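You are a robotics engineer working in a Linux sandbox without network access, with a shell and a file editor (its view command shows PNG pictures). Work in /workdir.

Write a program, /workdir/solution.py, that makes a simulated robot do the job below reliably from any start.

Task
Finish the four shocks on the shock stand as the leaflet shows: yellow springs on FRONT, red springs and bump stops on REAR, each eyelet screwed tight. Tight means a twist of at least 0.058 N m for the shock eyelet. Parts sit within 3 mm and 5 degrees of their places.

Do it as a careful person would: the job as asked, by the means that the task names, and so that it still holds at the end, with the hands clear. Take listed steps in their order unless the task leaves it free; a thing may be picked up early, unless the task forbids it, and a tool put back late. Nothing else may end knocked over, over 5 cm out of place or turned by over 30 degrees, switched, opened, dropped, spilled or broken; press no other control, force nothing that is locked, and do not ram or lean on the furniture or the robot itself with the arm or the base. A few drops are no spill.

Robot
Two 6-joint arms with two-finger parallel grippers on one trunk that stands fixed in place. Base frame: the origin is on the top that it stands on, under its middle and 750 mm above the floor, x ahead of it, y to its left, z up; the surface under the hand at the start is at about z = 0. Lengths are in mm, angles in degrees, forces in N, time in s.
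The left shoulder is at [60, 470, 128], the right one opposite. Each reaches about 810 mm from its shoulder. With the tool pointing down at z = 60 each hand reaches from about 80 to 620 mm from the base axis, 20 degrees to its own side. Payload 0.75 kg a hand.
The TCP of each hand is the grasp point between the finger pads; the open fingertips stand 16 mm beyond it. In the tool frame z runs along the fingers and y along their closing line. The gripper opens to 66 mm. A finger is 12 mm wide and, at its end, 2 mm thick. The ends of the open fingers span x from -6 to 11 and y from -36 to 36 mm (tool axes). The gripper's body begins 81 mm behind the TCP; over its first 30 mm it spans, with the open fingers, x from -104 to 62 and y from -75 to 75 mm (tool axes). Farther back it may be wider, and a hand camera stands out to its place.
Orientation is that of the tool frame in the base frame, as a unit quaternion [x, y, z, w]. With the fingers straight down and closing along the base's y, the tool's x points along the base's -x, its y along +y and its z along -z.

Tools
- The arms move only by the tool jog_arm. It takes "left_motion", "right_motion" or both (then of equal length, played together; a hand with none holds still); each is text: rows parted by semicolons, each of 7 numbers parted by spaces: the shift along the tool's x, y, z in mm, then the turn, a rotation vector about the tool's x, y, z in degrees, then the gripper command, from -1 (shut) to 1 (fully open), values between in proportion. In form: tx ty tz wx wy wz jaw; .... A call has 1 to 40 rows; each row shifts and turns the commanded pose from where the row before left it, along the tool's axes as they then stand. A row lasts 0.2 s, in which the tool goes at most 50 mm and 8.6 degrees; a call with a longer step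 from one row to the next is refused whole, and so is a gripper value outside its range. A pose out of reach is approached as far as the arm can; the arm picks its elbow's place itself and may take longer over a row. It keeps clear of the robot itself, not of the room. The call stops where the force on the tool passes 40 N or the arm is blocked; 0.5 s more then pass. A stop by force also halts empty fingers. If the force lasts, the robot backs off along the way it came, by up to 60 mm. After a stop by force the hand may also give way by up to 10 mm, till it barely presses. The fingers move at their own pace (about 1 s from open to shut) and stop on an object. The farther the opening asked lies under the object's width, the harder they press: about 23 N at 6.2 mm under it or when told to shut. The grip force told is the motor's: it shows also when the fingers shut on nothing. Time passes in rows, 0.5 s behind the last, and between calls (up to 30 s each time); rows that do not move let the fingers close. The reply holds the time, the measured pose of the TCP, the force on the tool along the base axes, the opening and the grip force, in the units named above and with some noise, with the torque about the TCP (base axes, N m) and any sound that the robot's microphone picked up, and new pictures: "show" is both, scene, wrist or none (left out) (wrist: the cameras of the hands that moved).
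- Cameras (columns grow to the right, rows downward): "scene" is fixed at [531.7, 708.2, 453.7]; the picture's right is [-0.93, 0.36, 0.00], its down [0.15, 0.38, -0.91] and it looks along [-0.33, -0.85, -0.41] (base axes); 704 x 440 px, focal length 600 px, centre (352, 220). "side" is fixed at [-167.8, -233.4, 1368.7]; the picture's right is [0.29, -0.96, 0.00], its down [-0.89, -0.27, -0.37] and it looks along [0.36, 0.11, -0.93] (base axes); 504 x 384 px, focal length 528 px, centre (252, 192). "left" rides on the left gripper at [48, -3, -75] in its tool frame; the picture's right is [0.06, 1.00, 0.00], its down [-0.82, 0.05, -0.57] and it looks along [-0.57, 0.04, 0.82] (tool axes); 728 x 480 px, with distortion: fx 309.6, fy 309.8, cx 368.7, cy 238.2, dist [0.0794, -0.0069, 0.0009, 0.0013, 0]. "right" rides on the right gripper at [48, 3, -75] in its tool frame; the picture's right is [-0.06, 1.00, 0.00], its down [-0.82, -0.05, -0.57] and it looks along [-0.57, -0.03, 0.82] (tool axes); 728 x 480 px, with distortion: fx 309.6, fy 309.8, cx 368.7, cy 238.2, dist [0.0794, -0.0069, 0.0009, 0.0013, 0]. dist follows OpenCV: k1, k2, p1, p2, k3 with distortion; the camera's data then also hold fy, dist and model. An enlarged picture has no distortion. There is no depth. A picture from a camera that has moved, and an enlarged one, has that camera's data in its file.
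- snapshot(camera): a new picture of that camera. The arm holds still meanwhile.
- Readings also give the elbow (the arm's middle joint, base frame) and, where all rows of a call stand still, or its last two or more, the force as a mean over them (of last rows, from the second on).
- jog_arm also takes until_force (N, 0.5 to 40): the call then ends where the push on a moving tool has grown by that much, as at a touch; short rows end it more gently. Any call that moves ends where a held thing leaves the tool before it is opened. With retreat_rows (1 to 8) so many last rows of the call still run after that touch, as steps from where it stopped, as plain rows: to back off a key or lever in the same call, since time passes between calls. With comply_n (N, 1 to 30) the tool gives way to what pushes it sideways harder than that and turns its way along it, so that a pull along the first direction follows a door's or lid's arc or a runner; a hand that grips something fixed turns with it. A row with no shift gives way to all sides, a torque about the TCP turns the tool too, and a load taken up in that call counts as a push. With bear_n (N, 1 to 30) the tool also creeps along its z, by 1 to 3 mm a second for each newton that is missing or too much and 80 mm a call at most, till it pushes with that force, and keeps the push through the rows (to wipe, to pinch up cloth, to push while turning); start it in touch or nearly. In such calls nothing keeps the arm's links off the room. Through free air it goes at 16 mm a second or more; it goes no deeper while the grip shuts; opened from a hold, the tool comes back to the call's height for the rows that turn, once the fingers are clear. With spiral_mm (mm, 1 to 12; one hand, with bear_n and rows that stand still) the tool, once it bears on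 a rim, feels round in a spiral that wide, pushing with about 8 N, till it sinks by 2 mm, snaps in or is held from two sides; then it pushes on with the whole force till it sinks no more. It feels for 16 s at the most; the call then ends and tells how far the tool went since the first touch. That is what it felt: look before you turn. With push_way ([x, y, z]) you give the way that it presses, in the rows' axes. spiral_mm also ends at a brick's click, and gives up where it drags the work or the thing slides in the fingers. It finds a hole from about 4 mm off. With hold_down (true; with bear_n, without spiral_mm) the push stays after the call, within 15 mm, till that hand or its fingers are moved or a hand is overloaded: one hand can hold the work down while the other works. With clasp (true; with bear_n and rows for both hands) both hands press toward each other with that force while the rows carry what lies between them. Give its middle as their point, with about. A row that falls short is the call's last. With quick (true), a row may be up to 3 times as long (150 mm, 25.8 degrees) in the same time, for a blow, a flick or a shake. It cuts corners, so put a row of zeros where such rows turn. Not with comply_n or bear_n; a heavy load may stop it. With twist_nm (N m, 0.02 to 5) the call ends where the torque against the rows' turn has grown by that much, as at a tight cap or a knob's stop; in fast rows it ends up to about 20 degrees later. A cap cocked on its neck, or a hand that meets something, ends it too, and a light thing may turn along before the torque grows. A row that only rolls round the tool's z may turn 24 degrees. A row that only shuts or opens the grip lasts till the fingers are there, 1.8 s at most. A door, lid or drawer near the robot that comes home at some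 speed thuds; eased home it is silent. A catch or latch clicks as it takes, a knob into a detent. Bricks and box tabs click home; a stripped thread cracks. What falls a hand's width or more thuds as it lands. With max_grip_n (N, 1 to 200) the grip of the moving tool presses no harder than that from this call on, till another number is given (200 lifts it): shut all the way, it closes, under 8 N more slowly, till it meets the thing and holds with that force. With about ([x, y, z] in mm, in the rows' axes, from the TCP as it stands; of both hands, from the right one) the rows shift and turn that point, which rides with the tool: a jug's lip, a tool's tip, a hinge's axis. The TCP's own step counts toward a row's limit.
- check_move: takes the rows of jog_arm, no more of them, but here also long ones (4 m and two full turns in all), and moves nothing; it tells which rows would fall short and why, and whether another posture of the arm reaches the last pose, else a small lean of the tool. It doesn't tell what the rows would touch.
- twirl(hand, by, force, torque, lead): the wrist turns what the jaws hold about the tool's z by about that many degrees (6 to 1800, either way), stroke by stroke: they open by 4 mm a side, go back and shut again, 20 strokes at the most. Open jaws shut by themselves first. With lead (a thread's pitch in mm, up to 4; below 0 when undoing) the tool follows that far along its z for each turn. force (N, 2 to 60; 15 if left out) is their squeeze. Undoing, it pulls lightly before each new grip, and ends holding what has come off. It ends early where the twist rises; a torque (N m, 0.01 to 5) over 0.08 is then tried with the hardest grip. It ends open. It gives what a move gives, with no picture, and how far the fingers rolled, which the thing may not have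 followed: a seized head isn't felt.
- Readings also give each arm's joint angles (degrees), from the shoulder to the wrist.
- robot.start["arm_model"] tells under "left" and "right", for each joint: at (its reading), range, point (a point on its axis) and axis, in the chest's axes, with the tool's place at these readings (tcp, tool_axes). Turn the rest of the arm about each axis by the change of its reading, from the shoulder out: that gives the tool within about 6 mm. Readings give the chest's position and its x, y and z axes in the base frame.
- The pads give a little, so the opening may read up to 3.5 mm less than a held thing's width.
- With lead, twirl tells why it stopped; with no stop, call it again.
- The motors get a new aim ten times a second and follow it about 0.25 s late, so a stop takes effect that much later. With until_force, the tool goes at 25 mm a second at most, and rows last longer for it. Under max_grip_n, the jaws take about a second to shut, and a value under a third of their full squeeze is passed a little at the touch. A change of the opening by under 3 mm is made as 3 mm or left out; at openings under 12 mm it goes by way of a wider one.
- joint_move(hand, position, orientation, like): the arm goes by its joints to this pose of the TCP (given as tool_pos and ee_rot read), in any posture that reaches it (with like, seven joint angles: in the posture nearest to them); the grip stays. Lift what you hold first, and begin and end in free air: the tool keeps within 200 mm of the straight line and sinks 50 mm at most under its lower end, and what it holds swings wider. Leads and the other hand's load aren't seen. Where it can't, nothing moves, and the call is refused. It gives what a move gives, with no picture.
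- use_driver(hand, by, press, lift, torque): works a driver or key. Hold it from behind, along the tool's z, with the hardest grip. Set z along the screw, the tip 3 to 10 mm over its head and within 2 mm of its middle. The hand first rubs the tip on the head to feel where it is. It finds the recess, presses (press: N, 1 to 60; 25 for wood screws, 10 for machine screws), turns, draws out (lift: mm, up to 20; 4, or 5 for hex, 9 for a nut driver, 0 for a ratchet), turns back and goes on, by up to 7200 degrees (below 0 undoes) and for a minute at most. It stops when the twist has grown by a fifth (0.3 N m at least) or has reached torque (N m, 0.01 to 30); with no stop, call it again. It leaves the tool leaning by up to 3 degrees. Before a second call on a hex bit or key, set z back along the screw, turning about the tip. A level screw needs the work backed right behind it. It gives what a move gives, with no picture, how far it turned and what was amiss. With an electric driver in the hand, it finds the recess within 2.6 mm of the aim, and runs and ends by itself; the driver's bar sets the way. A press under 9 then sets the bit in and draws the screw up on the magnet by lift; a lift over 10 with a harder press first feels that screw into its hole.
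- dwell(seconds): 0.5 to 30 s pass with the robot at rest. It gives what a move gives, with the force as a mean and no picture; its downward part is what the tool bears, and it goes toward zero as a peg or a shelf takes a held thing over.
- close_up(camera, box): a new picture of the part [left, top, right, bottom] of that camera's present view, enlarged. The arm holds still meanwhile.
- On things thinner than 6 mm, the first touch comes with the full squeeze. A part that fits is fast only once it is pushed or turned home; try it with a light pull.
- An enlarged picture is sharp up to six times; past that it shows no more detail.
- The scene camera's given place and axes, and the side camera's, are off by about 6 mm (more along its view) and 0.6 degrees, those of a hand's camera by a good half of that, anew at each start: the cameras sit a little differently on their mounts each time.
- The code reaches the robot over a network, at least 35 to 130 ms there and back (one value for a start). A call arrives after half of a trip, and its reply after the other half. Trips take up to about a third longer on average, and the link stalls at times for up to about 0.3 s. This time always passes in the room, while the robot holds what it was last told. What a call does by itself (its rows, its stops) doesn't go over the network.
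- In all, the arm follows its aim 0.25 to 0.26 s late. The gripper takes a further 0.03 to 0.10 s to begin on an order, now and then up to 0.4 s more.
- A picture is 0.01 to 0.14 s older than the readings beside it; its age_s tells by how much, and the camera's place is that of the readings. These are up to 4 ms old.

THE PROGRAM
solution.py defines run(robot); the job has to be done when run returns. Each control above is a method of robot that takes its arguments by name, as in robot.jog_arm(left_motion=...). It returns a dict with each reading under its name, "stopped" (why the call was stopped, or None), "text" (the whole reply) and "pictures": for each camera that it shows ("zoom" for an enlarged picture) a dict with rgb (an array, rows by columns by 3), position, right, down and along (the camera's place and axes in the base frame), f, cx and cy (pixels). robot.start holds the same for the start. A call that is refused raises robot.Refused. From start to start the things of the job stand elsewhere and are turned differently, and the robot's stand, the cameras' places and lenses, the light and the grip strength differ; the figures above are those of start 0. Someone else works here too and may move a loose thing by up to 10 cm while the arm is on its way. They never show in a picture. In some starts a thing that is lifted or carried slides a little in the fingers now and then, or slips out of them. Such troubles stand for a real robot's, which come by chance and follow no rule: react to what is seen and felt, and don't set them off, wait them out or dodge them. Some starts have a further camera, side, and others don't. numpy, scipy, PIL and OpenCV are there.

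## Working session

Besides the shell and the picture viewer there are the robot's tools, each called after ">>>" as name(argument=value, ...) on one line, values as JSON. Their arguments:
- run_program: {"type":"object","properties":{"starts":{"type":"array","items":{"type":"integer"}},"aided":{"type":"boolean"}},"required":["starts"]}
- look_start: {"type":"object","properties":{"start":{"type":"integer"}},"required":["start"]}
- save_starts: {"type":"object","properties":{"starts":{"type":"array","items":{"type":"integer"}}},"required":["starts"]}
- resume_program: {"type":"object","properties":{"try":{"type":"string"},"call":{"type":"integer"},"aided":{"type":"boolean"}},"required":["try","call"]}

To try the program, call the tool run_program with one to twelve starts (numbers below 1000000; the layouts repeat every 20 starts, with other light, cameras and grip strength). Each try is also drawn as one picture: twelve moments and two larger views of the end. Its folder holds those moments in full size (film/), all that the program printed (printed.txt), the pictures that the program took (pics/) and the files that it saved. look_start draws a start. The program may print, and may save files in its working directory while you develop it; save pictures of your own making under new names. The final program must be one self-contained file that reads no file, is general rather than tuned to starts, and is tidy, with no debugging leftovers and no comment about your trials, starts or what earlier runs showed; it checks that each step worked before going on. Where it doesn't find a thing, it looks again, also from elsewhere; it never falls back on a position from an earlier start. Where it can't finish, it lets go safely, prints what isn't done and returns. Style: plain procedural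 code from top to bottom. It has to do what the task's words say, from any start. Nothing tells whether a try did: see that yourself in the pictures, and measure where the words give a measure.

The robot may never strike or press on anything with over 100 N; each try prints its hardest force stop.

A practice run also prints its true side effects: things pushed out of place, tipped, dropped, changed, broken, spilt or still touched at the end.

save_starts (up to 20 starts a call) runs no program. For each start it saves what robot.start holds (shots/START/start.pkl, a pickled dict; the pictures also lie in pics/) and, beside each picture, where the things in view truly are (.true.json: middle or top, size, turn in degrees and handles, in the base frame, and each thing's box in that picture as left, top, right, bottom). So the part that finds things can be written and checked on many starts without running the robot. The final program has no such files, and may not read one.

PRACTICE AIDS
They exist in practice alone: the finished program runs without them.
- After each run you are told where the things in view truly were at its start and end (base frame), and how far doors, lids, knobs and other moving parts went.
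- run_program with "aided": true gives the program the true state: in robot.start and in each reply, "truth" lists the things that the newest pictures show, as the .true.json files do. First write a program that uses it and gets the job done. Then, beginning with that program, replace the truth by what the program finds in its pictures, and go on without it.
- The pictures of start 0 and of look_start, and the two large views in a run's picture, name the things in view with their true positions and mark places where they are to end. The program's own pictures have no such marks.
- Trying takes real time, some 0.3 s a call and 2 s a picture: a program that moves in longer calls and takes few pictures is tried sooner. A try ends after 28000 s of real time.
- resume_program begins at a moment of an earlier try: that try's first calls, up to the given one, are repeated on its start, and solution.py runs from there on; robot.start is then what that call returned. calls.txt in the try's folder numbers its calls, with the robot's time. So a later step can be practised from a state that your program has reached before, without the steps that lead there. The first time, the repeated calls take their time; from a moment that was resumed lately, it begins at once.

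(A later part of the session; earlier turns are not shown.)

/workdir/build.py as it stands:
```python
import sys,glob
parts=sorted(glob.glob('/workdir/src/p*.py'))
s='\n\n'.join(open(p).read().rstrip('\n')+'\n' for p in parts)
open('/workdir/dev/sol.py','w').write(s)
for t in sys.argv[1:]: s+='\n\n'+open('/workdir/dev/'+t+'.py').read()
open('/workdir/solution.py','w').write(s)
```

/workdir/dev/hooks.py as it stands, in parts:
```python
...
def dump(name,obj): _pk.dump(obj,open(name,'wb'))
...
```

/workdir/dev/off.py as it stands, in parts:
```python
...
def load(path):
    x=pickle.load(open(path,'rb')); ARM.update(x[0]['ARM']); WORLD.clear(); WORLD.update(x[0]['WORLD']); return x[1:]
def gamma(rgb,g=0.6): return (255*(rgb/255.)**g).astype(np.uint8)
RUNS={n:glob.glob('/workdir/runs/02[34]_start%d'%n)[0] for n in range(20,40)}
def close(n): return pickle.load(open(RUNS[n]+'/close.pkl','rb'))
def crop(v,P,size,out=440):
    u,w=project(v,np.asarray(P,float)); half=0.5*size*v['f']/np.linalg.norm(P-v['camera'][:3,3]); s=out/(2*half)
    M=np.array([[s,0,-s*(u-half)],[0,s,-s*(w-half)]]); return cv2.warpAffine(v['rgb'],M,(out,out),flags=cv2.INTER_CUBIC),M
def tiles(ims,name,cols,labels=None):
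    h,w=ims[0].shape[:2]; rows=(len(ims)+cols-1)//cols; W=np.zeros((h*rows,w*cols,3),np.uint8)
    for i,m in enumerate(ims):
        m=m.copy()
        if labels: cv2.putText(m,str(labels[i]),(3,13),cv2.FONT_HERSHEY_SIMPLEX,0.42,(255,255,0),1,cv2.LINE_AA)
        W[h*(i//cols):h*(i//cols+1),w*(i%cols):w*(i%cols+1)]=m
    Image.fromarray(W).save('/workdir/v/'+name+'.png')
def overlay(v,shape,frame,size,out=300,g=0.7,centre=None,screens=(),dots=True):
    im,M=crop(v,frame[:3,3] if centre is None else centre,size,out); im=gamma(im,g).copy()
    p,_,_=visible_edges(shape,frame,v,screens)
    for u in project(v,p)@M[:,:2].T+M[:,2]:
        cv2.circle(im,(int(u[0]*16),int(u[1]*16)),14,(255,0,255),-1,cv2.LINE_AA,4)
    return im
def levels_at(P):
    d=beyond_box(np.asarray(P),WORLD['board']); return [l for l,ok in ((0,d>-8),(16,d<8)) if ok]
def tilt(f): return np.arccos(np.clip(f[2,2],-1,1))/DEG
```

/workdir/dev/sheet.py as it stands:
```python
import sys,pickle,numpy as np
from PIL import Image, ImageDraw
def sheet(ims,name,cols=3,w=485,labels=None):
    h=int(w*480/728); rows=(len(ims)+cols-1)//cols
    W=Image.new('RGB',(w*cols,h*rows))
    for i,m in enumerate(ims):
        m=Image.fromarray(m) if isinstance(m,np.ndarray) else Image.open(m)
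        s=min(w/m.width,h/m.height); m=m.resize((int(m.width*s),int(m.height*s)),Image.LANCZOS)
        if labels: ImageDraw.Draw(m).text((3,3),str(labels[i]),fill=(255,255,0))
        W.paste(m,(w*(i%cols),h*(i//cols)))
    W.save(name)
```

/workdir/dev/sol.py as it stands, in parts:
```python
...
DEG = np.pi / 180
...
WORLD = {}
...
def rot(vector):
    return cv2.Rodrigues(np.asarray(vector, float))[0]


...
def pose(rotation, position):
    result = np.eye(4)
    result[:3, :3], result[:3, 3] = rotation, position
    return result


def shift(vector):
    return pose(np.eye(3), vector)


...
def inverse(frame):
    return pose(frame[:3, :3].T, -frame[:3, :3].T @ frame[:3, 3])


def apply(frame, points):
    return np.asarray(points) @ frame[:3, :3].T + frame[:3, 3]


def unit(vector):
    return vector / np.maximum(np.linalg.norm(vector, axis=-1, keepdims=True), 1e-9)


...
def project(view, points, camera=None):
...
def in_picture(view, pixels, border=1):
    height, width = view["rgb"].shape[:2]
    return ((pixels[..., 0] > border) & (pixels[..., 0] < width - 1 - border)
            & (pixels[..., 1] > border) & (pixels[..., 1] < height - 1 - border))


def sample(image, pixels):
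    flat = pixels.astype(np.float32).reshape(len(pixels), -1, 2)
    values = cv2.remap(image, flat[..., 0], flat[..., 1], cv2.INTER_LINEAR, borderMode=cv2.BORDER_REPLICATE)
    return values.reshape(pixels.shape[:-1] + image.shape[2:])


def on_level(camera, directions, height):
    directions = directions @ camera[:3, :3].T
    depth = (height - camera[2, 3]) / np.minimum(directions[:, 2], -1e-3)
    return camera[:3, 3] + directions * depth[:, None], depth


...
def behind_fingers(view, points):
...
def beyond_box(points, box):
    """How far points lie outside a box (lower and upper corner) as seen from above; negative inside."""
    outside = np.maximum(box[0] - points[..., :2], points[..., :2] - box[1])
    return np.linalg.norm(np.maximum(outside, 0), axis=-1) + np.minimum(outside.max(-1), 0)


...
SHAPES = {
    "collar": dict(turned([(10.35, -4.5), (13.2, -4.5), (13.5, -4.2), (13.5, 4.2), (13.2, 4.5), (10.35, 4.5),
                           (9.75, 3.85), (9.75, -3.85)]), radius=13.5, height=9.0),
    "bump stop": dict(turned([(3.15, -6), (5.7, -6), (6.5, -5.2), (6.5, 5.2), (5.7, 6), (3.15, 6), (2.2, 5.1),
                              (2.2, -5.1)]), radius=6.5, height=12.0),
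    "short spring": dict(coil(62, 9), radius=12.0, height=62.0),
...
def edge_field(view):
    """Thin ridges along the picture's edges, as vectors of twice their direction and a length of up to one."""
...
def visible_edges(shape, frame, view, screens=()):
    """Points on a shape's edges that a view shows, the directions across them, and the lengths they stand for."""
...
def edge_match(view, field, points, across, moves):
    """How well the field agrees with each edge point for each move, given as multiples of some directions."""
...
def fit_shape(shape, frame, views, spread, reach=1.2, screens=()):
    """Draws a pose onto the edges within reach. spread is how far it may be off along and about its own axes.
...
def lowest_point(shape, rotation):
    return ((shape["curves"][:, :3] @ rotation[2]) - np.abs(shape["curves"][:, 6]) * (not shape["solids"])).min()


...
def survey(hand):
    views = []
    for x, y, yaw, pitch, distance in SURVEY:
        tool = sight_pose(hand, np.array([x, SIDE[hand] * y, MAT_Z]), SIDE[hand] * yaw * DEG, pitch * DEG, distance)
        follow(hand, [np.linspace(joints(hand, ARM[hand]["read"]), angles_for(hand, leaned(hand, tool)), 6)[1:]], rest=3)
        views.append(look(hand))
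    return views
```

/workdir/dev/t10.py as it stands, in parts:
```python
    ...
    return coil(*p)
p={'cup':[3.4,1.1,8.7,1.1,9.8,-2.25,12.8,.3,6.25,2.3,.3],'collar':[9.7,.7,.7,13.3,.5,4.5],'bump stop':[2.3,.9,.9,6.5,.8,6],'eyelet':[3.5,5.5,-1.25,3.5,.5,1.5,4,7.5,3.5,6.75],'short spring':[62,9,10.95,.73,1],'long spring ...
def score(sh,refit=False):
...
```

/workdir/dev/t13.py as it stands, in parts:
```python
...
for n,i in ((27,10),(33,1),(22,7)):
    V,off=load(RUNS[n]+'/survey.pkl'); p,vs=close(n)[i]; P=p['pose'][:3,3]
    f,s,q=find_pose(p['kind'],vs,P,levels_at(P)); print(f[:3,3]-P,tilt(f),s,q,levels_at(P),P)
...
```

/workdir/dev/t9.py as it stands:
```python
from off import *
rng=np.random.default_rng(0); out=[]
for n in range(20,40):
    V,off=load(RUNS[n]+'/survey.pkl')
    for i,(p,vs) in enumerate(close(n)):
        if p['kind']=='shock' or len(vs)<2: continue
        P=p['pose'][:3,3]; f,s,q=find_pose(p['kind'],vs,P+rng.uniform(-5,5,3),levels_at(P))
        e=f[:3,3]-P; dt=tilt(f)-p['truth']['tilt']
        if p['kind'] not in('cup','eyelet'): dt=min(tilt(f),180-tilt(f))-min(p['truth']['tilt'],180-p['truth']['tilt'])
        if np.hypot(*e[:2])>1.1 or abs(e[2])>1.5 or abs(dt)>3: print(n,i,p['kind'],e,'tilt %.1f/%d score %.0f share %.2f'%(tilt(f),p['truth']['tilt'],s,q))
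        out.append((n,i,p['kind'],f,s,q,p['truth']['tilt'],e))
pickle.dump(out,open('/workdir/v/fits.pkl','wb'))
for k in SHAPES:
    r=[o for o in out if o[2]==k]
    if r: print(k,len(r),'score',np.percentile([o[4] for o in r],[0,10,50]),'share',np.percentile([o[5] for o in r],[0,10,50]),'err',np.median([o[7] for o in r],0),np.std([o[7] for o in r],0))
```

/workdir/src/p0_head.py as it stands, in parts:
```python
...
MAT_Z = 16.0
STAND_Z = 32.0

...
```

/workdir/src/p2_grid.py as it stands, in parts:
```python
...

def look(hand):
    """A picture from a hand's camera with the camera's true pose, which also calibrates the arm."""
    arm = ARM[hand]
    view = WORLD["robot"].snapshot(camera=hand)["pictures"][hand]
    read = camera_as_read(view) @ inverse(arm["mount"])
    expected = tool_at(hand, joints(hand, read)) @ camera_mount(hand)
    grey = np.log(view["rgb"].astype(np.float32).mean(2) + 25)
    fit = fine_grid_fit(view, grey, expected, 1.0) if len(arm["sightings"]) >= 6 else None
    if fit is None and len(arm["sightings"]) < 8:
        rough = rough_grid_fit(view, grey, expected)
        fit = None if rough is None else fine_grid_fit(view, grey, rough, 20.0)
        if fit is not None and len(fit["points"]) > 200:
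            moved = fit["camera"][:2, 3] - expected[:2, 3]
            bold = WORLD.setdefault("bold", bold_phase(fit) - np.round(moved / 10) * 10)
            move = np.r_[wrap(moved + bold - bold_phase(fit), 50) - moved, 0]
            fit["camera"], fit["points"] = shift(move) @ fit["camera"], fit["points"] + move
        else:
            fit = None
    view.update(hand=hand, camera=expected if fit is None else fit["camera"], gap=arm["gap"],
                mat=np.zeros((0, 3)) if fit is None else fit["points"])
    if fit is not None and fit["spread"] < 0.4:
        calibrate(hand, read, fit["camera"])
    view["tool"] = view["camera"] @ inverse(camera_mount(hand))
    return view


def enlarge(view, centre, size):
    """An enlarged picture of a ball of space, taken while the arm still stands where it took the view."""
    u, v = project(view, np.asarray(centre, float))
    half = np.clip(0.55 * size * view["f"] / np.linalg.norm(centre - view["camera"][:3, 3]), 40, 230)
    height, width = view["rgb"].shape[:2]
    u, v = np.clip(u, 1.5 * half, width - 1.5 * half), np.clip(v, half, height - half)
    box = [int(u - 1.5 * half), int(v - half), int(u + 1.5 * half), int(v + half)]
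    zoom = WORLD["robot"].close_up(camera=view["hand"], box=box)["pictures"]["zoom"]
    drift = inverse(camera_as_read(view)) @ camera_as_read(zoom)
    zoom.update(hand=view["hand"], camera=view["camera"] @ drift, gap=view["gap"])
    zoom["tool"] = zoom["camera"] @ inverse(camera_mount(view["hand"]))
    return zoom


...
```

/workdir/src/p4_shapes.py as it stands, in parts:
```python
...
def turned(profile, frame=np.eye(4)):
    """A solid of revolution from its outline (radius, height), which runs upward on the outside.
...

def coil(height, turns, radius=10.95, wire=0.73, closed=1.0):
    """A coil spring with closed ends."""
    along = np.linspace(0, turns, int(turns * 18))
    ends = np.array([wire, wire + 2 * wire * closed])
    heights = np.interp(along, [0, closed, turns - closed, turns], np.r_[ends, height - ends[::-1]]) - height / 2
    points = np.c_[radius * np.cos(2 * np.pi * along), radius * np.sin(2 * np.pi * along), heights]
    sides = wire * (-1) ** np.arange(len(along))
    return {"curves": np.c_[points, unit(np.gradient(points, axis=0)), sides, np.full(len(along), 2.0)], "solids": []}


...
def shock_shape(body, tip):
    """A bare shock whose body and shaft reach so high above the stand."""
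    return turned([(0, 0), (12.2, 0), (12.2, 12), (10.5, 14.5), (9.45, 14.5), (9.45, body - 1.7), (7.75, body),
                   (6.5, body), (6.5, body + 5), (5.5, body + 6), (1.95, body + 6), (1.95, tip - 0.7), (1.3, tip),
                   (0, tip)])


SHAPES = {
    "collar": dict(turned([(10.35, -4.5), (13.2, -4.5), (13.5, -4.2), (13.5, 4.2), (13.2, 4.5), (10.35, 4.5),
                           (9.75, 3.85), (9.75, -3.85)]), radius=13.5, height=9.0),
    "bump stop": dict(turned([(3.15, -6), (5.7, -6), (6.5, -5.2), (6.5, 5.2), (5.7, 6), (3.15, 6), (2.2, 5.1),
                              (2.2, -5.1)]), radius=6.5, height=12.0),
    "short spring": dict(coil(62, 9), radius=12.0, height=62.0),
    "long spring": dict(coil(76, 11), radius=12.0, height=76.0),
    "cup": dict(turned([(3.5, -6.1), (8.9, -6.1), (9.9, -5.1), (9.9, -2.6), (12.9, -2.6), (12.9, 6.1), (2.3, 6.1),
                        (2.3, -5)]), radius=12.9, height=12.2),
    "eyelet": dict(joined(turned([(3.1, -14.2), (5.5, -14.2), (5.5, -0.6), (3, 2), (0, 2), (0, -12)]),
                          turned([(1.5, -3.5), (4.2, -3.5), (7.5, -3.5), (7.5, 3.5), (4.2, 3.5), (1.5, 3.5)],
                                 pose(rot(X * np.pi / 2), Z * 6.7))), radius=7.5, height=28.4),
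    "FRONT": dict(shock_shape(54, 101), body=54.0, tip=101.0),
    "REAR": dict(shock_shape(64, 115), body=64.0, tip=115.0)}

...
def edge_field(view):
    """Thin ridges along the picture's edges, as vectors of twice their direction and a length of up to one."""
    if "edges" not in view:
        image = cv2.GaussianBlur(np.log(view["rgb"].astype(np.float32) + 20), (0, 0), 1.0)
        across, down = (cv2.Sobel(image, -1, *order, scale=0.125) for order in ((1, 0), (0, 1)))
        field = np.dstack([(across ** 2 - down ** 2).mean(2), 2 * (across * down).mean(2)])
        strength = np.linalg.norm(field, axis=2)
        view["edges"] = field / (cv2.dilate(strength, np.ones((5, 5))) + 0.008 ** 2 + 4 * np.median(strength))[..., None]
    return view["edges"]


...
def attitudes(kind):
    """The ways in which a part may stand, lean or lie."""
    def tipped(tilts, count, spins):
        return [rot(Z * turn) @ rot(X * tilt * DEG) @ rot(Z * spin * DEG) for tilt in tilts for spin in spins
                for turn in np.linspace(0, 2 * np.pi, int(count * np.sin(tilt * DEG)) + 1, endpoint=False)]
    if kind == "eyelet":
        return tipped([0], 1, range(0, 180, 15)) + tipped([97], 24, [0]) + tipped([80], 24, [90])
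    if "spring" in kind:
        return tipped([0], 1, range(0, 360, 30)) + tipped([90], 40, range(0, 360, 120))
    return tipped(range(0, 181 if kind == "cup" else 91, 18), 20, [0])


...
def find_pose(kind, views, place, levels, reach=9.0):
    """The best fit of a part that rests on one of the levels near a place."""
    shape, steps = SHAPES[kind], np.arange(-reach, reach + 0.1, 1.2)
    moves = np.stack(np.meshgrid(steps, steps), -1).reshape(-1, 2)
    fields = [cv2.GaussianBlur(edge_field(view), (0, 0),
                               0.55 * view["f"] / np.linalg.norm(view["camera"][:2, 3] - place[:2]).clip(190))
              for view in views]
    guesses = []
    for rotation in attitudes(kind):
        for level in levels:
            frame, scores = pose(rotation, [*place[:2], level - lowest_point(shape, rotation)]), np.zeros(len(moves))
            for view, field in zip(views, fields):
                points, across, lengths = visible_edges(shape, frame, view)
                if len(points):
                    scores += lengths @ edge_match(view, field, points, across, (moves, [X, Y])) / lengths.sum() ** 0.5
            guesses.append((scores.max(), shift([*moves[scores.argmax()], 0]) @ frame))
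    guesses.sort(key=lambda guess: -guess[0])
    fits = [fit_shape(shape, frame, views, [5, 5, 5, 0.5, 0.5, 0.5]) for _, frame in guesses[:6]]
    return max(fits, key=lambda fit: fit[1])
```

View /workdir/v/a.png

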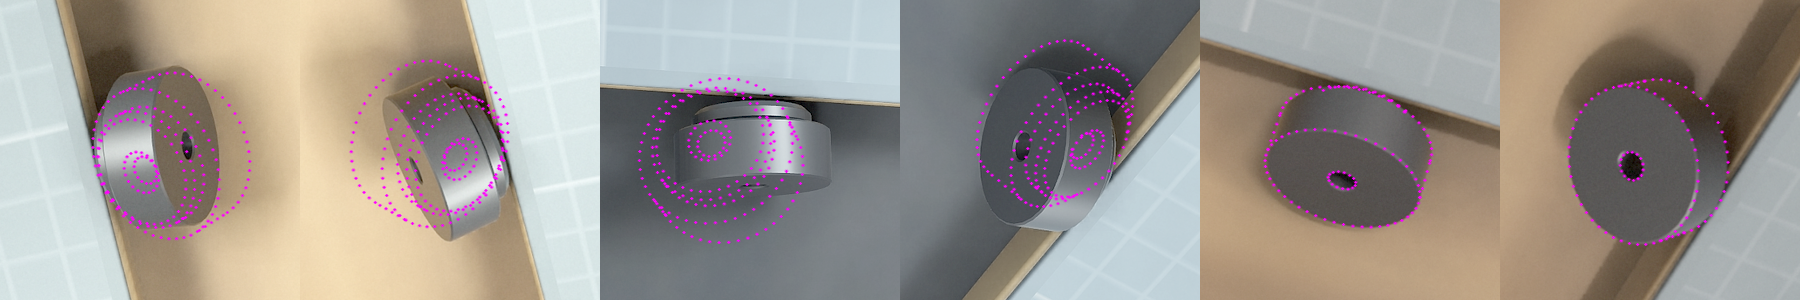

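```bash
cd /workdir && cat > dev/t14.py <<'E'
from off import *
rng=np.random.default_rng(0); D=[]
for n in range(20,40):
    V,off=load(RUNS[n]+'/survey.pkl')
    for i,(p,vs) in enumerate(close(n)):
        if p['kind'] in('cup','collar') and (20<p['truth']['tilt']<160 or (p['kind']=='cup' and p['truth']['tilt']>170)):
            P=p['pose'][:3,3]
            for v in vs: edge_field(v); v['rgb']=np.zeros(v['rgb'].shape[:2]+(0,))
            D.append((n,p['kind'],P,vs,levels_at(P),p['truth']['tilt']))
def guesses(kind,views,place,levels,blur,step,reach=9):
    shape, steps = SHAPES[kind], np.arange(-reach, reach + 0.1, 1.2)
    moves = np.stack(np.meshgrid(steps, steps), -1).reshape(-1, 2)
    fields = [cv2.GaussianBlur(edge_field(v), (0, 0), blur * v["f"] / np.linalg.norm(v["camera"][:3, 3] - place)) for v in views]
    out=[]
    for R in [rot(Z*t)@rot(X*tl*DEG) for tl in range(0,181 if kind=='cup' else 91,step) for t in np.linspace(0,2*np.pi,int(360/step*np.sin(tl*DEG))+1,endpoint=False)]:
        for level in levels:
            frame=pose(R,[*place[:2],level+.5-lowest_point(shape,R)]); sc=0; L=0
            for v,fl in zip(views,fields):
                pts,ac,ln=visible_edges(shape,frame,v); sc=sc+ln@edge_match(v,fl,pts,ac,(moves,[X,Y])); L+=ln.sum()
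            out.append((sc.max(),L,shift([*moves[sc.argmax()],0])@frame))
    return out
for blur,step in ((.55,18),(.9,18),(.6,12),(.9,15)):
    ranks={.5:[],.75:[],1:[]}; t=time.time()
    for n,kind,P,vs,lv,tl in D:
        g=guesses(kind,vs,P+rng.uniform(-4,4,3),lv,blur,step); memo={}
        for e in ranks:
            order=sorted(range(len(g)),key=lambda j:-g[j][0]/g[j][1]**e); r=99
            for k,j in enumerate(order[:14]):
                if j not in memo:
                    f,s,q=fit_shape(SHAPES[kind],g[j][2],vs,[5,5,5,.5,.5,.5]); memo[j]=q>.3 and np.linalg.norm(f[:2,3]-P[:2])<2
                if memo[j]: r=k; break
            ranks[e].append(r)
    print(blur,step,'%.0f s'%(time.time()-t))
    for e in ranks: print('  ',e,ranks[e])
E
python3 dev/t14.py
```

```text
0.55 18 8 s
   0.5 [0, 0, 0, 0, 0, 1, 0, 0, 13, 0, 0, 99, 0, 0, 0, 0, 0, 0]
   0.75 [0, 0, 0, 0, 0, 1, 0, 0, 1, 0, 0, 99, 0, 0, 0, 0, 0, 0]
   1 [0, 0, 0, 0, 0, 1, 0, 0, 1, 0, 0, 99, 0, 0, 0, 0, 0, 0]
0.9 18 8 s
   0.5 [0, 0, 0, 0, 0, 2, 0, 0, 99, 0, 0, 99, 0, 0, 0, 0, 0, 0]
   0.75 [0, 0, 0, 0, 0, 2, 0, 0, 5, 0, 0, 99, 0, 0, 0, 0, 0, 0]
   1 [0, 0, 0, 0, 0, 1, 0, 0, 1, 0, 0, 99, 0, 0, 0, 0, 3, 0]
0.6 12 14 s
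   0.5 [0, 0, 0, 0, 0, 0, 0, 0, 99, 0, 0, 99, 0, 0, 0, 0, 0, 0]
   0.75 [0, 0, 0, 0, 0, 0, 0, 0, 9, 0, 0, 99, 0, 0, 0, 0, 0, 0]
   1 [0, 0, 0, 0, 0, 0, 0, 0, 4, 0, 0, 99, 0, 0, 0, 0, 0, 0]
0.9 15 11 s
   0.5 [0, 0, 0, 0, 0, 0, 0, 0, 99, 0, 0, 99, 0, 0, 0, 0, 0, 5]
   0.75 [0, 0, 0, 0, 0, 0, 0, 0, 99, 0, 0, 99, 0, 0, 0, 0, 0, 2]
   1 [0, 0, 0, 0, 0, 0, 0, 0, 10, 0, 0, 99, 0, 0, 0, 0, 0, 1]
```

```bash
cd /workdir && cat > dev/t13.py <<'E'
from off import *
ims=[];L=[]
for n,i in ((27,10),(33,1)):
    V,off=load(RUNS[n]+'/survey.pkl'); p,vs=close(n)[i]; P=p['pose'][:3,3]; sh=SHAPES['cup']
    R=rot(-Y*67*DEG)
    fits=[fit_shape(sh,pose(R,P+[dx,dy,dz]),vs,[5,5,5,.5,.5,.5],2) for dx in(-2,0,2) for dy in (0,) for dz in (-2,0,2,4)]
    f,s,q=max(fits,key=lambda x:x[1]); print(f[:3,3]-P,f[:3,2],tilt(f),s,q,'low',f[2,3]+lowest_point(sh,f[:3,:3]),[round(x[2],2) for x in fits])
    for v in vs: 
        ims.append(overlay(v,sh,f,44,centre=P,g=.55,out=400)); e=np.linalg.norm(edge_field(v),axis=2); ims.append(crop(dict(v,rgb=np.dstack([(e*255).astype(np.uint8)]*3)),P,44,400)[0])
tiles(ims,'a',4)
E
python3 dev/t13.py
```

```text
[-0.48  0.00  0.02] [-0.91  0.01  0.41] 66.0091146485985 64.28801997483863 0.4125017718214891 low -0.804990413230886 [np.float64(0.4), np.float64(0.39), np.float64(0.39), np.float64(0.39), np.float64(0.41), np.float64(0.39), np.float64(0.39), np.float64(0.39), np.float64(0.35), np.float64(0.41), np.float64(0.39), np.float64(0.39)]
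[ 0.43  0.03  0.17] [-0.92 -0.09  0.38] 67.62295923597088 59.26610243160473 0.39896075546442505 low 0.2579444244516882 [np.float64(0.4), np.float64(0.4), np.float64(0.4), np.float64(0.4), np.float64(0.4), np.float64(0.4), np.float64(0.4), np.float64(0.39), np.float64(0.4), np.float64(0.4), np.float64(0.4), np.float64(0.4)]
```

View /workdir/v/a.png

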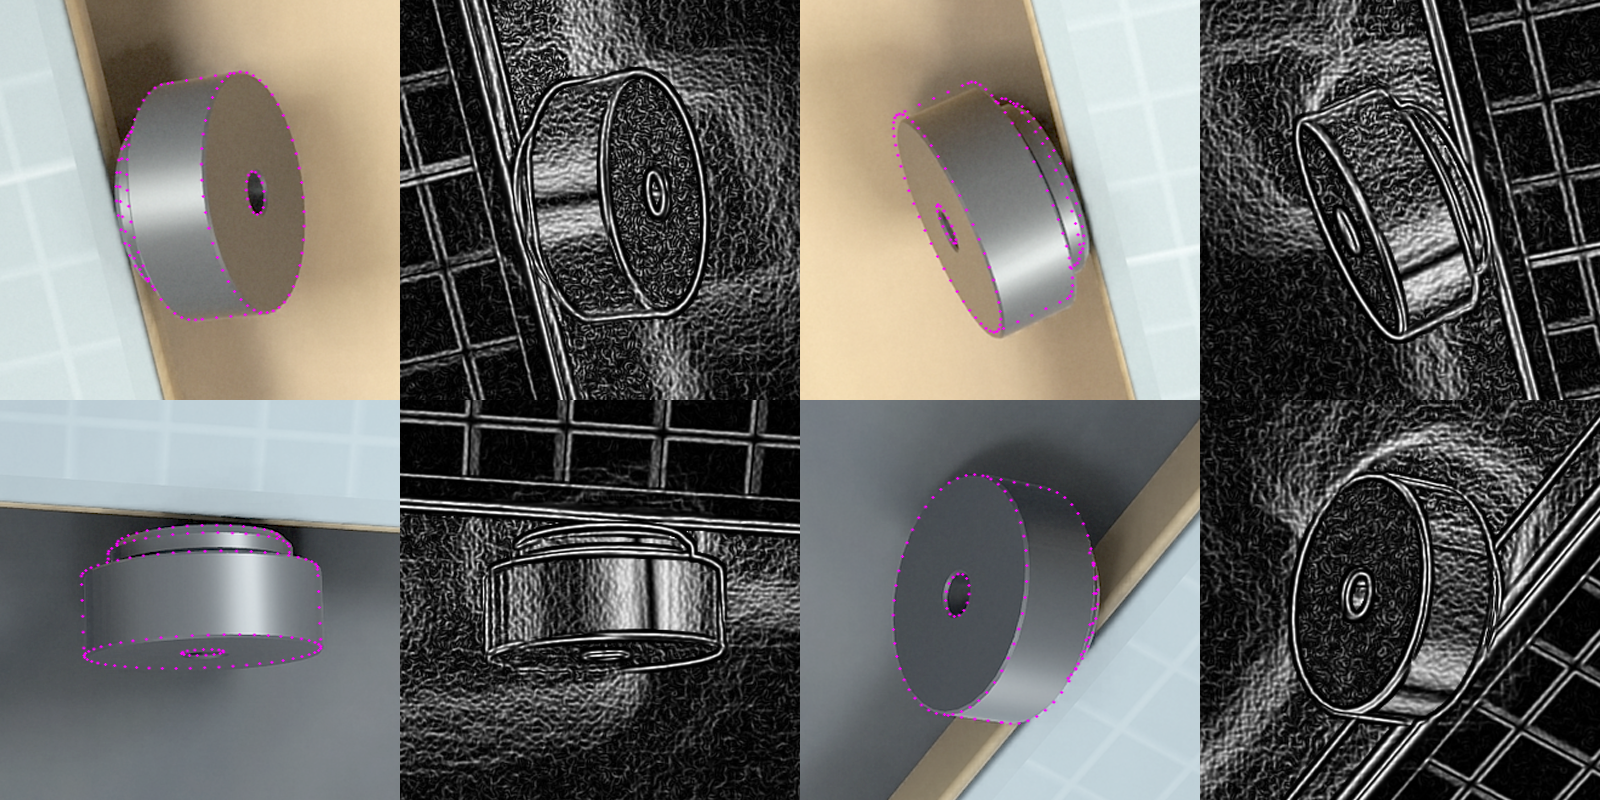

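```bash
cd /workdir && python3 - <<'E'
s=open('src/p4_shapes.py').read()
old=s[s.index('        strength = np.linalg.norm(field, axis=2)'):s.index('    return view["edges"]')]
new='''        strength = np.linalg.norm(field, axis=2) + 1e-9
        ridges = cv2.morphologyEx(np.sqrt(strength), cv2.MORPH_TOPHAT, np.ones((7, 7))) ** 2
        floor = 0.005 ** 2 + 12 * cv2.blur(np.minimum(ridges, 4 * np.median(ridges)), (25, 25))
        view["edges"] = field * (ridges / strength / (cv2.dilate(ridges, np.ones((3, 3))) + floor))[..., None]
'''
s=s.replace(old,new)
open('src/p4_shapes.py','w').write(s)
E
python3 build.py; python3 dev/t14.py; python3 dev/t13.py >/dev/null
cat > dev/t15.py <<'E'
from off import *
F=pickle.load(open('/workdir/v/fits.pkl','rb')); cl={}; R=[]
for n,i,k,f,s,q,tl,e in F:
    if tl!=0 or 'spring' in k or k=='eyelet': continue
    if n not in cl: cl={n:close(n)}
    vs=cl[n][i][1]; H=SHAPES[k]['height']; z=(16 if f[2,3]>16 else 0)+.55+H/2
    g=[fit_shape(SHAPES[k],shift([*f[:2,3],z]),[v],[2,2,.02,.002,.002,.1])[0][:3,3] for v in vs]
    d=g[1]-g[0]; R.append(np.hypot(*d[:2]))
    if R[-1]>.45: print(n,i,k,f[:3,3],d)
print(len(R),np.percentile(R,[50,90,100]))
E
python3 dev/t15.py
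```

```text
0.55 18 7 s
   0.5 [0, 0, 0, 0, 0, 0, 0, 0, 0, 0, 0, 0, 0, 0, 0, 0, 0, 0]
   0.75 [0, 0, 0, 0, 0, 1, 0, 0, 0, 0, 0, 0, 0, 0, 0, 0, 0, 0]
   1 [0, 0, 0, 0, 0, 1, 0, 0, 0, 0, 0, 0, 1, 0, 0, 0, 0, 0]
0.9 18 7 s
   0.5 [0, 0, 0, 0, 0, 0, 0, 0, 0, 0, 0, 0, 0, 0, 0, 0, 0, 0]
   0.75 [0, 0, 0, 0, 0, 0, 0, 0, 0, 0, 0, 0, 1, 0, 0, 0, 0, 0]
   1 [0, 0, 0, 0, 0, 0, 0, 0, 0, 0, 0, 0, 1, 0, 0, 0, 0, 0]
0.6 12 13 s
   0.5 [0, 0, 0, 0, 0, 0, 0, 0, 0, 0, 0, 0, 0, 0, 0, 0, 0, 0]
   0.75 [0, 0, 0, 0, 0, 0, 0, 0, 0, 0, 0, 0, 0, 0, 0, 0, 0, 0]
   1 [0, 0, 0, 0, 0, 0, 0, 0, 0, 0, 0, 0, 0, 0, 0, 0, 0, 0]
0.9 15 10 s
   0.5 [0, 0, 0, 0, 0, 0, 0, 0, 0, 0, 0, 0, 0, 0, 0, 0, 0, 0]
   0.75 [0, 0, 0, 0, 0, 0, 0, 0, 0, 0, 0, 0, 0, 0, 0, 0, 0, 0]
   1 [0, 0, 0, 0, 0, 0, 0, 0, 0, 0, 0, 0, 0, 0, 0, 0, 0, 0]
20 8 cup [ 343.16 -258.98   22.23] [-0.43  0.29 -0.00]
20 9 cup [464.93  -0.96  22.15] [-0.37  0.27 -0.00]
21 8 cup [ 322.08 -276.79   22.76] [ 0.38 -0.36  0.00]
21 9 cup [ 176.95 -107.07    6.72] [-0.72  0.31 -0.00]
21 10 cup [237.09 -38.10  22.67] [ 0.46 -0.37 -0.00]
22 9 cup [ 282.00 -178.95   22.42] [-0.22 -0.47 -0.00]
23 3 cup [ 251.01  250.12   22.49] [ 0.01  0.53 -0.00]
23 5 bump stop [ 413.96  276.94   22.46] [-0.40  0.25  0.00]
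23 8 cup [ 390.81 -325.16    6.30] [-0.13 -0.56 -0.00]
23 9 cup [ 223.11 -303.04    6.34] [ 0.02  0.53  0.00]
24 9 cup [ 380.88 -341.86    6.44] [-0.28 -0.41 -0.00]
26 0 cup [ 263.97   56.87   22.56] [-0.56 -0.15 -0.00]
26 3 bump stop [ 429.97  245.94   22.50] [-0.38  0.25  0.00]
26 7 cup [ 287.99 -382.13    6.59] [-0.21 -0.44 -0.00]
26 8 cup [ 465.03 -376.13    7.19] [ 0.62  0.27  0.00]
26 11 cup [284.87 -36.97  22.62] [-0.03  0.50 -0.00]
27 1 collar [ 227.17  101.82   20.74] [-0.02  0.51 -0.00]
27 8 cup [ 221.04 -328.97   22.55] [-0.02 -0.47 -0.00]
28 8 cup [ 313.92 -318.22    6.47] [-0.12 -0.62 -0.00]
29 0 cup [ 423.96    5.20   22.44] [ 0.55  0.10 -0.00]
29 3 collar [ 365.01  253.95   20.97] [-0.10  0.53 -0.00]
29 5 bump stop [ 440.08  305.85   22.43] [-0.45  0.11  0.00]
29 8 cup [ 405.40 -299.18    6.48] [-0.22 -0.41 -0.00]
29 9 cup [ 211.07 -290.97    6.53] [ 0.07  0.46  0.00]
30 3 bump stop [ 430.16  306.00   22.47] [-0.01  0.52 -0.00]
30 6 collar [ 346.07 -294.97    5.23] [-0.09 -0.60 -0.00]
31 4 bump stop [ 430.07  306.08   22.31] [ 0.44  0.15 -0.00]
31 9 cup [ 255.03 -130.21   22.53] [-0.29 -0.37 -0.00]
32 0 cup [ 479.19   76.12   22.07] [-0.42 -0.16 -0.00]
32 10 cup [ 346.91 -238.08   22.55] [-0.46  0.22 -0.00]
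33 4 bump stop [ 430.02  306.09   22.52] [ 0.50 -0.07  0.00]
33 7 cup [ 256.12 -316.96    6.69] [ 0.35 -0.48  0.00]
34 0 collar [ 255.06   12.01   21.28] [-0.35 -0.32  0.00]
34 3 bump stop [ 430.21  306.01   22.38] [-0.10  0.46 -0.00]
34 8 cup [ 453.00 -334.08    6.49] [-0.32 -0.53 -0.00]
35 8 cup [ 473.90 -323.89    6.30] [-0.16 -0.46 -0.00]
35 10 cup [ 226.11 -217.89   22.38] [ 0.48  0.24 -0.00]
36 5 cup [ 226.29  358.75    6.84] [ 0.33 -0.34  0.00]
36 7 cup [ 374.86 -342.16    6.50] [-0.33 -0.55 -0.00]
37 1 cup [ 413.05   21.97   22.50] [ 0.51 -0.11 -0.00]
37 2 cup [ 277.90  113.83   22.62] [-0.46  0.24 -0.00]
37 8 cup [ 233.95 -338.21    6.48] [ 0.02 -0.68 -0.00]
37 9 cup [ 174.99 -245.27    6.52] [-0.49 -0.04  0.00]
38 1 cup [ 466.07   89.54   22.08] [ 0.57  0.32 -0.00]
38 4 collar [ 395.94  262.90   21.09] [-0.41  0.24 -0.00]
39 7 cup [ 331.87 -433.90    6.35] [-0.36 -0.37 -0.00]
39 10 cup [ 446.87 -172.83   22.72] [ 0.52  0.31  0.00]
110 [ 0.42  0.58  0.78]
```

```bash
cd /workdir && cat > dev/t16.py <<'E'
from off import *
F=pickle.load(open('/workdir/v/fits.pkl','rb')); cl={}; D=[]
for n,i,k,f,s,q,tl,e in F:
    if tl!=0 or 'spring' in k or k=='eyelet': continue
    if n not in cl: cl={n:close(n)}
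    vs=cl[n][i][1]; H=SHAPES[k]['height']; z=(16 if f[2,3]>16 else 0)+H/2
    g=[fit_shape(SHAPES[k],shift([*f[:2,3],z+.3]),[v],[2,2,.02,.002,.002,.1])[0][:3,3] for v in vs]
    D.append((n,k,z,g,[v['camera'] for v in vs],vs[0]['hand']))
def res(p,D):
    out=[]
    for n,k,z,g,cams,h in D:
        xy=[]
        for P,c in zip(g,cams):
            d=unit(apply(inverse(c),P))+np.array([p[0],p[1],0])/310
            xy.append(on_level(c,d[None],z+p[2+['cup','collar','bump stop'].index(k)])[0][0,:2])
        out.append(xy[1]-xy[0])
    return np.ravel(out)
for name,S in (('all',D),('left',[d for d in D if d[5]=='left']),('right',[d for d in D if d[5]=='right'])):
    r=least_squares(res,np.zeros(5),args=(S,),loss='soft_l1',f_scale=.15); m=np.hypot(*r.fun.reshape(-1,2).T); print(name,r.x,np.percentile(m,[50,90,100]))
v=close(20)[0][1][0]; print({k:v[k] for k in ('f','cx','cy')},v['rgb'].shape)
E
python3 dev/t16.py
```

```text
all [-0.29 -0.34 -0.02 -0.09 -0.07] [ 0.11  0.17  0.67]
left [-0.28 -0.36 -0.03 -0.11 -0.09] [ 0.10  0.16  0.67]
right [-0.31 -0.31  0.05 -0.03  0.00] [ 0.12  0.18  0.61]
{'f': 1713.9, 'cx': 376.1, 'cy': 457.8} (479, 728, 3)
```

```bash
cd /workdir && python3 - <<'E'
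s=open('src/p2_grid.py').read()
s=s.replace('''def look(hand):''','''def take_picture(reply, name):
    picture = reply["pictures"][name]
    return dict(picture, cx=picture["cx"] - 0.5, cy=picture["cy"] - 0.5)


def look(hand):''')
s=s.replace('view = WORLD["robot"].snapshot(camera=hand)["pictures"][hand]','view = take_picture(WORLD["robot"].snapshot(camera=hand), hand)')
s=s.replace('zoom = WORLD["robot"].close_up(camera=view["hand"], box=box)["pictures"]["zoom"]','zoom = take_picture(WORLD["robot"].close_up(camera=view["hand"], box=box), "zoom")')
open('src/p2_grid.py','w').write(s)
s=open('src/p4_shapes.py').read()
s=s.replace('''0.55 * view["f"] / np.linalg.norm(view["camera"][:2, 3] - place[:2]).clip(190))
              for view in views]''','''0.7 * view["f"] / np.linalg.norm(view["camera"][:3, 3] - place))
              for view in views]''').replace("range(0, 181 if kind == \"cup\" else 91, 18), 20, [0]","range(0, 181 if kind == \"cup\" else 91, 15), 24, [0]").replace("lengths.sum() ** 0.5","lengths.sum() ** 0.6")
open('src/p4_shapes.py','w').write(s)
E
python3 build.py; cat > dev/fix.py <<'E'
from off import *
def fix(v):
    v['cx']-=.5; v['cy']-=.5; v['camera']=v['camera']@pose(rot([.5/310,-.5/310,0]),[0,0,0])
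for n in RUNS:
    x=pickle.load(open(RUNS[n]+'/survey.pkl','rb')); [fix(v) for v in x[1]]; pickle.dump(x,open(RUNS[n]+'/survey.pkl','wb'))
    x=close(n); [fix(v) for p,vs in x for v in vs]; pickle.dump(x,open(RUNS[n]+'/close.pkl','wb'))
E
python3 dev/fix.py; rm dev/fix.py; python3 dev/t9.py
python3 - <<'E'
s=open('/workdir/dev/t10.py').read()
s=s.replace("[3.4,1.1,8.7,1.1,9.8,-2.25,12.8,.3,6.25,2.3,.3]","[3.5,1.1,8.9,1.0,9.9,-2.6,12.9,.1,6.1,2.3,.2]").replace("[9.7,.7,.7,13.3,.5,4.5]","[9.75,.6,.65,13.5,.3,4.5]").replace("[3.5,5.5,-1.25,3.5,.5,1.5,4,7.5,3.5,6.75]","[3.1,5.5,-.6,3,2,1.5,4.2,7.5,3.5,6.7]")
open('/workdir/dev/t10.py','w').write(s)
E
(for k in cup "bump stop" "long spring"; do python3 dev/t10.py "$k" | tail -2; done > v/o1.txt 2>&1 &  for k in collar eyelet "short spring"; do python3 dev/t10.py "$k" | tail -2; done > v/o2.txt 2>&1; wait); cat v/o1.txt v/o2.txt
```

```text
22 7 cup [-0.38  0.17  1.64] tilt 42.5/42 score 63 share 0.42
27 0 long spring [-0.01  0.07  2.09] tilt 0.2/0 score 90 share 0.32
collar 29 score [ 165.11  205.74  256.89] share [ 0.48  0.53  0.58] err [-0.00 -0.01 -0.67] [ 0.16  0.15  0.27]
bump stop 20 score [ 39.71  71.78  90.34] share [ 0.35  0.47  0.53] err [-0.00  0.00 -0.15] [ 0.05  0.06  0.10]
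short spring 20 score [ 34.90  57.34  77.67] share [ 0.26  0.29  0.33] err [-0.04  0.01  0.17] [ 0.08  0.16  0.40]
long spring 20 score [ 29.97  34.86  64.12] share [ 0.24  0.25  0.29] err [-0.11  0.09 -0.10] [ 0.19  0.21  0.64]
cup 80 score [ 57.34  75.78  98.83] share [ 0.41  0.47  0.56] err [ 0.00 -0.02  0.02] [ 0.15  0.14  0.28]
eyelet 31 score [ 47.66  52.19  70.13] share [ 0.40  0.42  0.49] err [-0.01 -0.03  0.01] [ 0.20  0.20  0.09]
cup 0.562 [ 3.50  1.15  8.90  0.88  9.90 -2.72 13.00  0.05  6.10  2.25  0.30]
z of upright [ 21.98   5.79  21.89  21.76  22.13  21.97   6.09  21.94   6.21   6.01   6.23]
bump stop 0.595 [ 2.25  0.90  0.85  6.50  0.80  6.00]
z of upright [ 21.81  21.84  21.69  21.67  21.90  21.89  21.83  21.91]
long spring 0.353 [ 76.32  11.00  11.00   0.75   1.00]
z of upright [ 54.65  53.73  53.60  53.76  54.33  53.18  53.79  56.06]
collar 0.585 [  9.80   0.60   0.65  13.50   0.30   4.50]
z of upright [ 20.31  20.27   4.20  20.34   4.27   4.14   4.32  20.29   4.23]
eyelet 0.565 [ 3.15  5.50 -0.75  3.00  3.25  1.50  4.37  7.50  3.55  6.70]
z of upright [ 30.06  30.08  30.02  29.98  29.90  29.94  29.98  30.00]
short spring 0.389 [ 62.17   9.00  11.00   0.73   1.00]
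z of upright [ 46.99  48.06  47.08  47.03  47.44  47.29  46.65  47.11]
```

```bash
cd /workdir && python3 - <<'E'
s=open('src/p4_shapes.py').read()
s=s.replace("radius=10.95, wire=0.73","radius=11.0, wire=0.74").replace("""(9.9, -5.1), (9.9, -2.6), (12.9, -2.6), (12.9, 6.1), (2.3, 6.1),
                        (2.3, -5)]), radius=12.9""","""(9.9, -5.2), (9.9, -2.6), (13, -2.6), (13, 6.1), (2.25, 6.1),
                        (2.25, -4.95)]), radius=13.0""").replace("(4.2, -3.5)","(4.35, -3.5)").replace("(4.2, 3.5)","(4.35, 3.5)").replace("(5.5, -0.6), (3, 2), (0, 2)","(5.5, -0.75), (3, 2.5), (0, 2.5)").replace("(9.75, 3.85), (9.75, -3.85)","(9.8, 3.85), (9.8, -3.85)").replace("(2.2, 5.1)","(2.25, 5.1)").replace("(2.2, -5.1)","(2.25, -5.1)")
open('src/p4_shapes.py','w').write(s)
E
python3 build.py; cat > dev/t17.py <<'E'
from off import *
D=[]
for n in range(20,30):
    for p,vs in close(n):
        if p['kind']=='shock':
            for v in vs: edge_field(v)
            D.append([p['pose'].copy(),vs,vs[0]['hand']=='left',p['pose'][:3,3].copy()])
def make(p,front):
    z0,rc,zc,rc2,zc2,rb,c,cr,rg,hg,cg,cgr,rs,bF,bR,tF,tR,ct=p; body,tip=(bF,tF) if front else (bR,tR)
    return turned([(0,z0),(rc,z0),(rc,zc),(rc2,zc2),(rb,zc2),(rb,body-c),(rb-cr,body),(rg,body),(rg,body+hg-cg),(rg-cgr,body+hg),(rs,body+hg),(rs,tip-ct),(rs-ct,tip),(0,tip)])
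p=np.array([0,12.2,12,10.5,14.5,9.45,1.7,1.7,6.5,6,1,1,1.95,54,64,101,115,.7])
def score(p,refit=False):
    t=0;L=0; S={b:make(p,b) for b in (True,False)}
    for d in D:
        sh=S[d[2]]
        if refit: d[0]=fit_shape(sh,d[0],d[1],[2,2,.01,.001,.001,.01],0.8)[0]
        for v in d[1]:
            pts,ac,ln=visible_edges(sh,d[0],v); m=edge_match(v,v['edges'],pts,ac,(np.array([[-.1],[0],[.1]]),[ac])).mean(1); t+=ln@m; L+=ln.sum()
    return t/L
for it in range(4):
    print(it,'%.3f'%score(p,True),p,flush=True)
    for j in range(len(p)):
        ds=np.array([0,-.1,.1,-.25,.25]+([-.5,.5,-.8,.8] if it<2 else [])+([-1.3,1.3,-2,2] if it<2 and j in(0,2,4,9,13,14,15,16) else []))
        p[j]+=ds[np.argmax([score(p+d*np.eye(len(p))[j]) for d in ds])]
print('%.3f'%score(p,True),p); print(np.array([d[0][:2,3]-d[3][:2] for d in D]).T)
tiles([overlay(v,make(p,d[2]),d[0],100,600,centre=d[3]+Z*60,g=.8) for d in D[:3] for v in d[1][:1]],'a',3)
E
python3 dev/t17.py
```

```text
0 0.400 [   0.00   12.20   12.00   10.50   14.50    9.45    1.70    1.70    6.50    6.00    1.00    1.00    1.95   54.00   64.00  101.00  115.00    0.70]
1 0.507 [   2.00   11.95   12.80    9.70   14.00    9.45    1.80    1.60    6.50    5.90    1.10    1.00    2.05   54.00   64.00  101.25  115.25    0.95]
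2 0.517 [   2.50   11.95   12.80    9.60   13.90    9.45    1.90    1.60    6.50    5.90    1.20    1.00    2.05   54.10   64.00  101.35  115.35    0.95]
3 0.518 [   2.60   11.95   12.80    9.50   13.80    9.45    1.90    1.60    6.50    5.90    1.20    1.00    2.05   54.10   64.00  101.35  115.35    0.95]
0.519 [   2.70   12.05   12.90    9.50   13.80    9.45    1.90    1.60    6.50    5.90    1.20    1.00    2.05   54.10   64.00  101.35  115.35    0.95]
[[ 0.00  0.07 -0.03  0.01 -0.01  0.15  0.02  0.16 -0.04  0.07  0.03  0.08  0.02  0.05  0.03  0.04  0.05  0.03  0.08  0.10]
 [-0.08  0.09 -0.03  0.03  0.01  0.01 -0.02  0.05 -0.04  0.01 -0.02 -0.02  0.01  0.04 -0.07  0.01  0.07  0.03 -0.08  0.02]]
```

View /workdir/v/a.png

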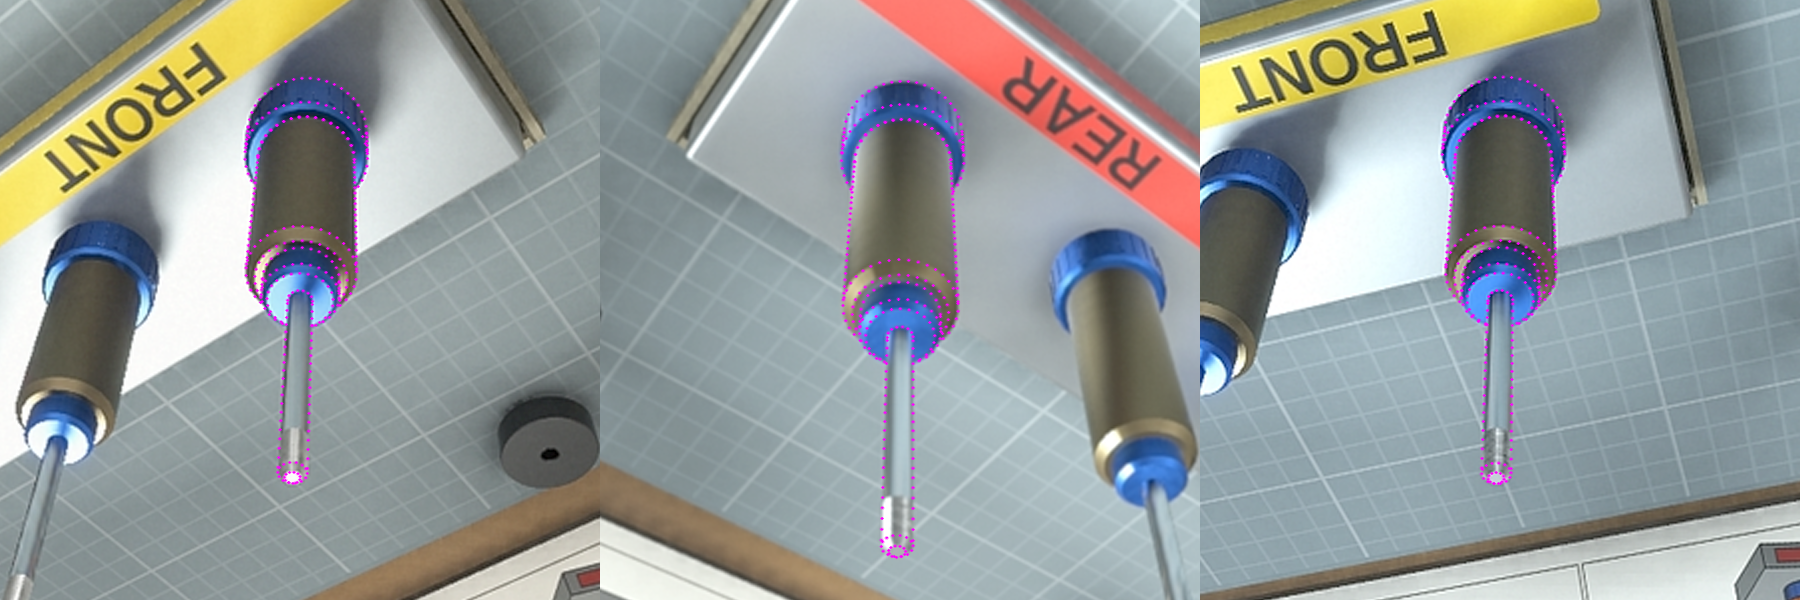

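```bash
cd /workdir && python3 - <<'E'
s=open('src/p4_shapes.py').read()
a=s.index('    return turned([(0, 0), (12.2, 0)'); b=s.index('SHAPES = {')
s=s[:a]+'''    return turned([(0, 0), (12, 0), (12, 10.9), (9.45, 11.9), (9.45, body - 1.8), (7.8, body), (6.5, body),
                   (6.5, body + 4.8), (5.5, body + 6), (2, body + 6), (2, tip - 0.9), (1.1, tip), (0, tip)])


'''+s[b:]
s=s.replace("shock_shape(54, 101), body=54.0, tip=101.0","shock_shape(52, 99.3), body=52.0, tip=99.3").replace("shock_shape(64, 115), body=64.0, tip=115.0","shock_shape(62, 113.3), body=62.0, tip=113.3")
open('src/p4_shapes.py','w').write(s)
s=open('src/p0_head.py').read().replace("STAND_Z = 32.0","STAND_Z = 34.0"); open('src/p0_head.py','w').write(s)
E
python3 build.py; cat > dev/t18.py <<'E'
from off import *
def mosaic(views,xs,ys,height):
    P=np.stack(np.broadcast_arrays(xs[:,None],ys[None,:],height),-1).astype(np.float32); L=[]
    for v in views:
        im=np.log(v['rgb'].astype(np.float32)+12)
        if len(v['mat']): im=im-np.median(sample(im,project(v,v['mat'])),0)
        else: continue
        px=project(v,P); way=v['camera'][:3,3]-P; d=np.linalg.norm(way,axis=2)
        ok=in_picture(v,px)&~behind_fingers(v,P)&(way[...,2]>.55*d)
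        L.append(np.where(ok[...,None],sample(im,px),np.nan))
    L=np.sort(L,0); n=np.isfinite(L[...,:1]).sum(0)[None]
    return np.nan_to_num((np.take_along_axis(L,(n-1)//2,0)+np.take_along_axis(L,n//2,0))[0]/2),n[0,...,0]
ims=[]
for n in map(int,sys.argv[1:]):
    V,off=load(RUNS[n]+'/survey.pkl'); c=(WORLD['board'][0]+WORLD['board'][1])/2; t=time.time()
    xs,ys=np.arange(130,580,1.5),c[1]+np.arange(-420,420,1.5)
    G=np.stack(np.broadcast_arrays(xs[:,None],ys[None,:]),-1)
    m,cnt=mosaic(V,xs,ys,np.where(beyond_box(G,WORLD['board'])<0,22,8)); print(time.time()-t)
    ims.append(cv2.resize(gamma(np.clip(np.exp(m)*[150,175,190]-12,0,255),.75)[::-1,::-1],None,fx=1.5,fy=1.5))
tiles(ims,'a',2,sys.argv[1:])
E
python3 dev/t18.py 25 32 33 35 29 36
```

```text
1.0189900398254395
0.8342514038085938
0.9365308284759521
0.9104201793670654
0.9108591079711914
0.9164547920227051
```

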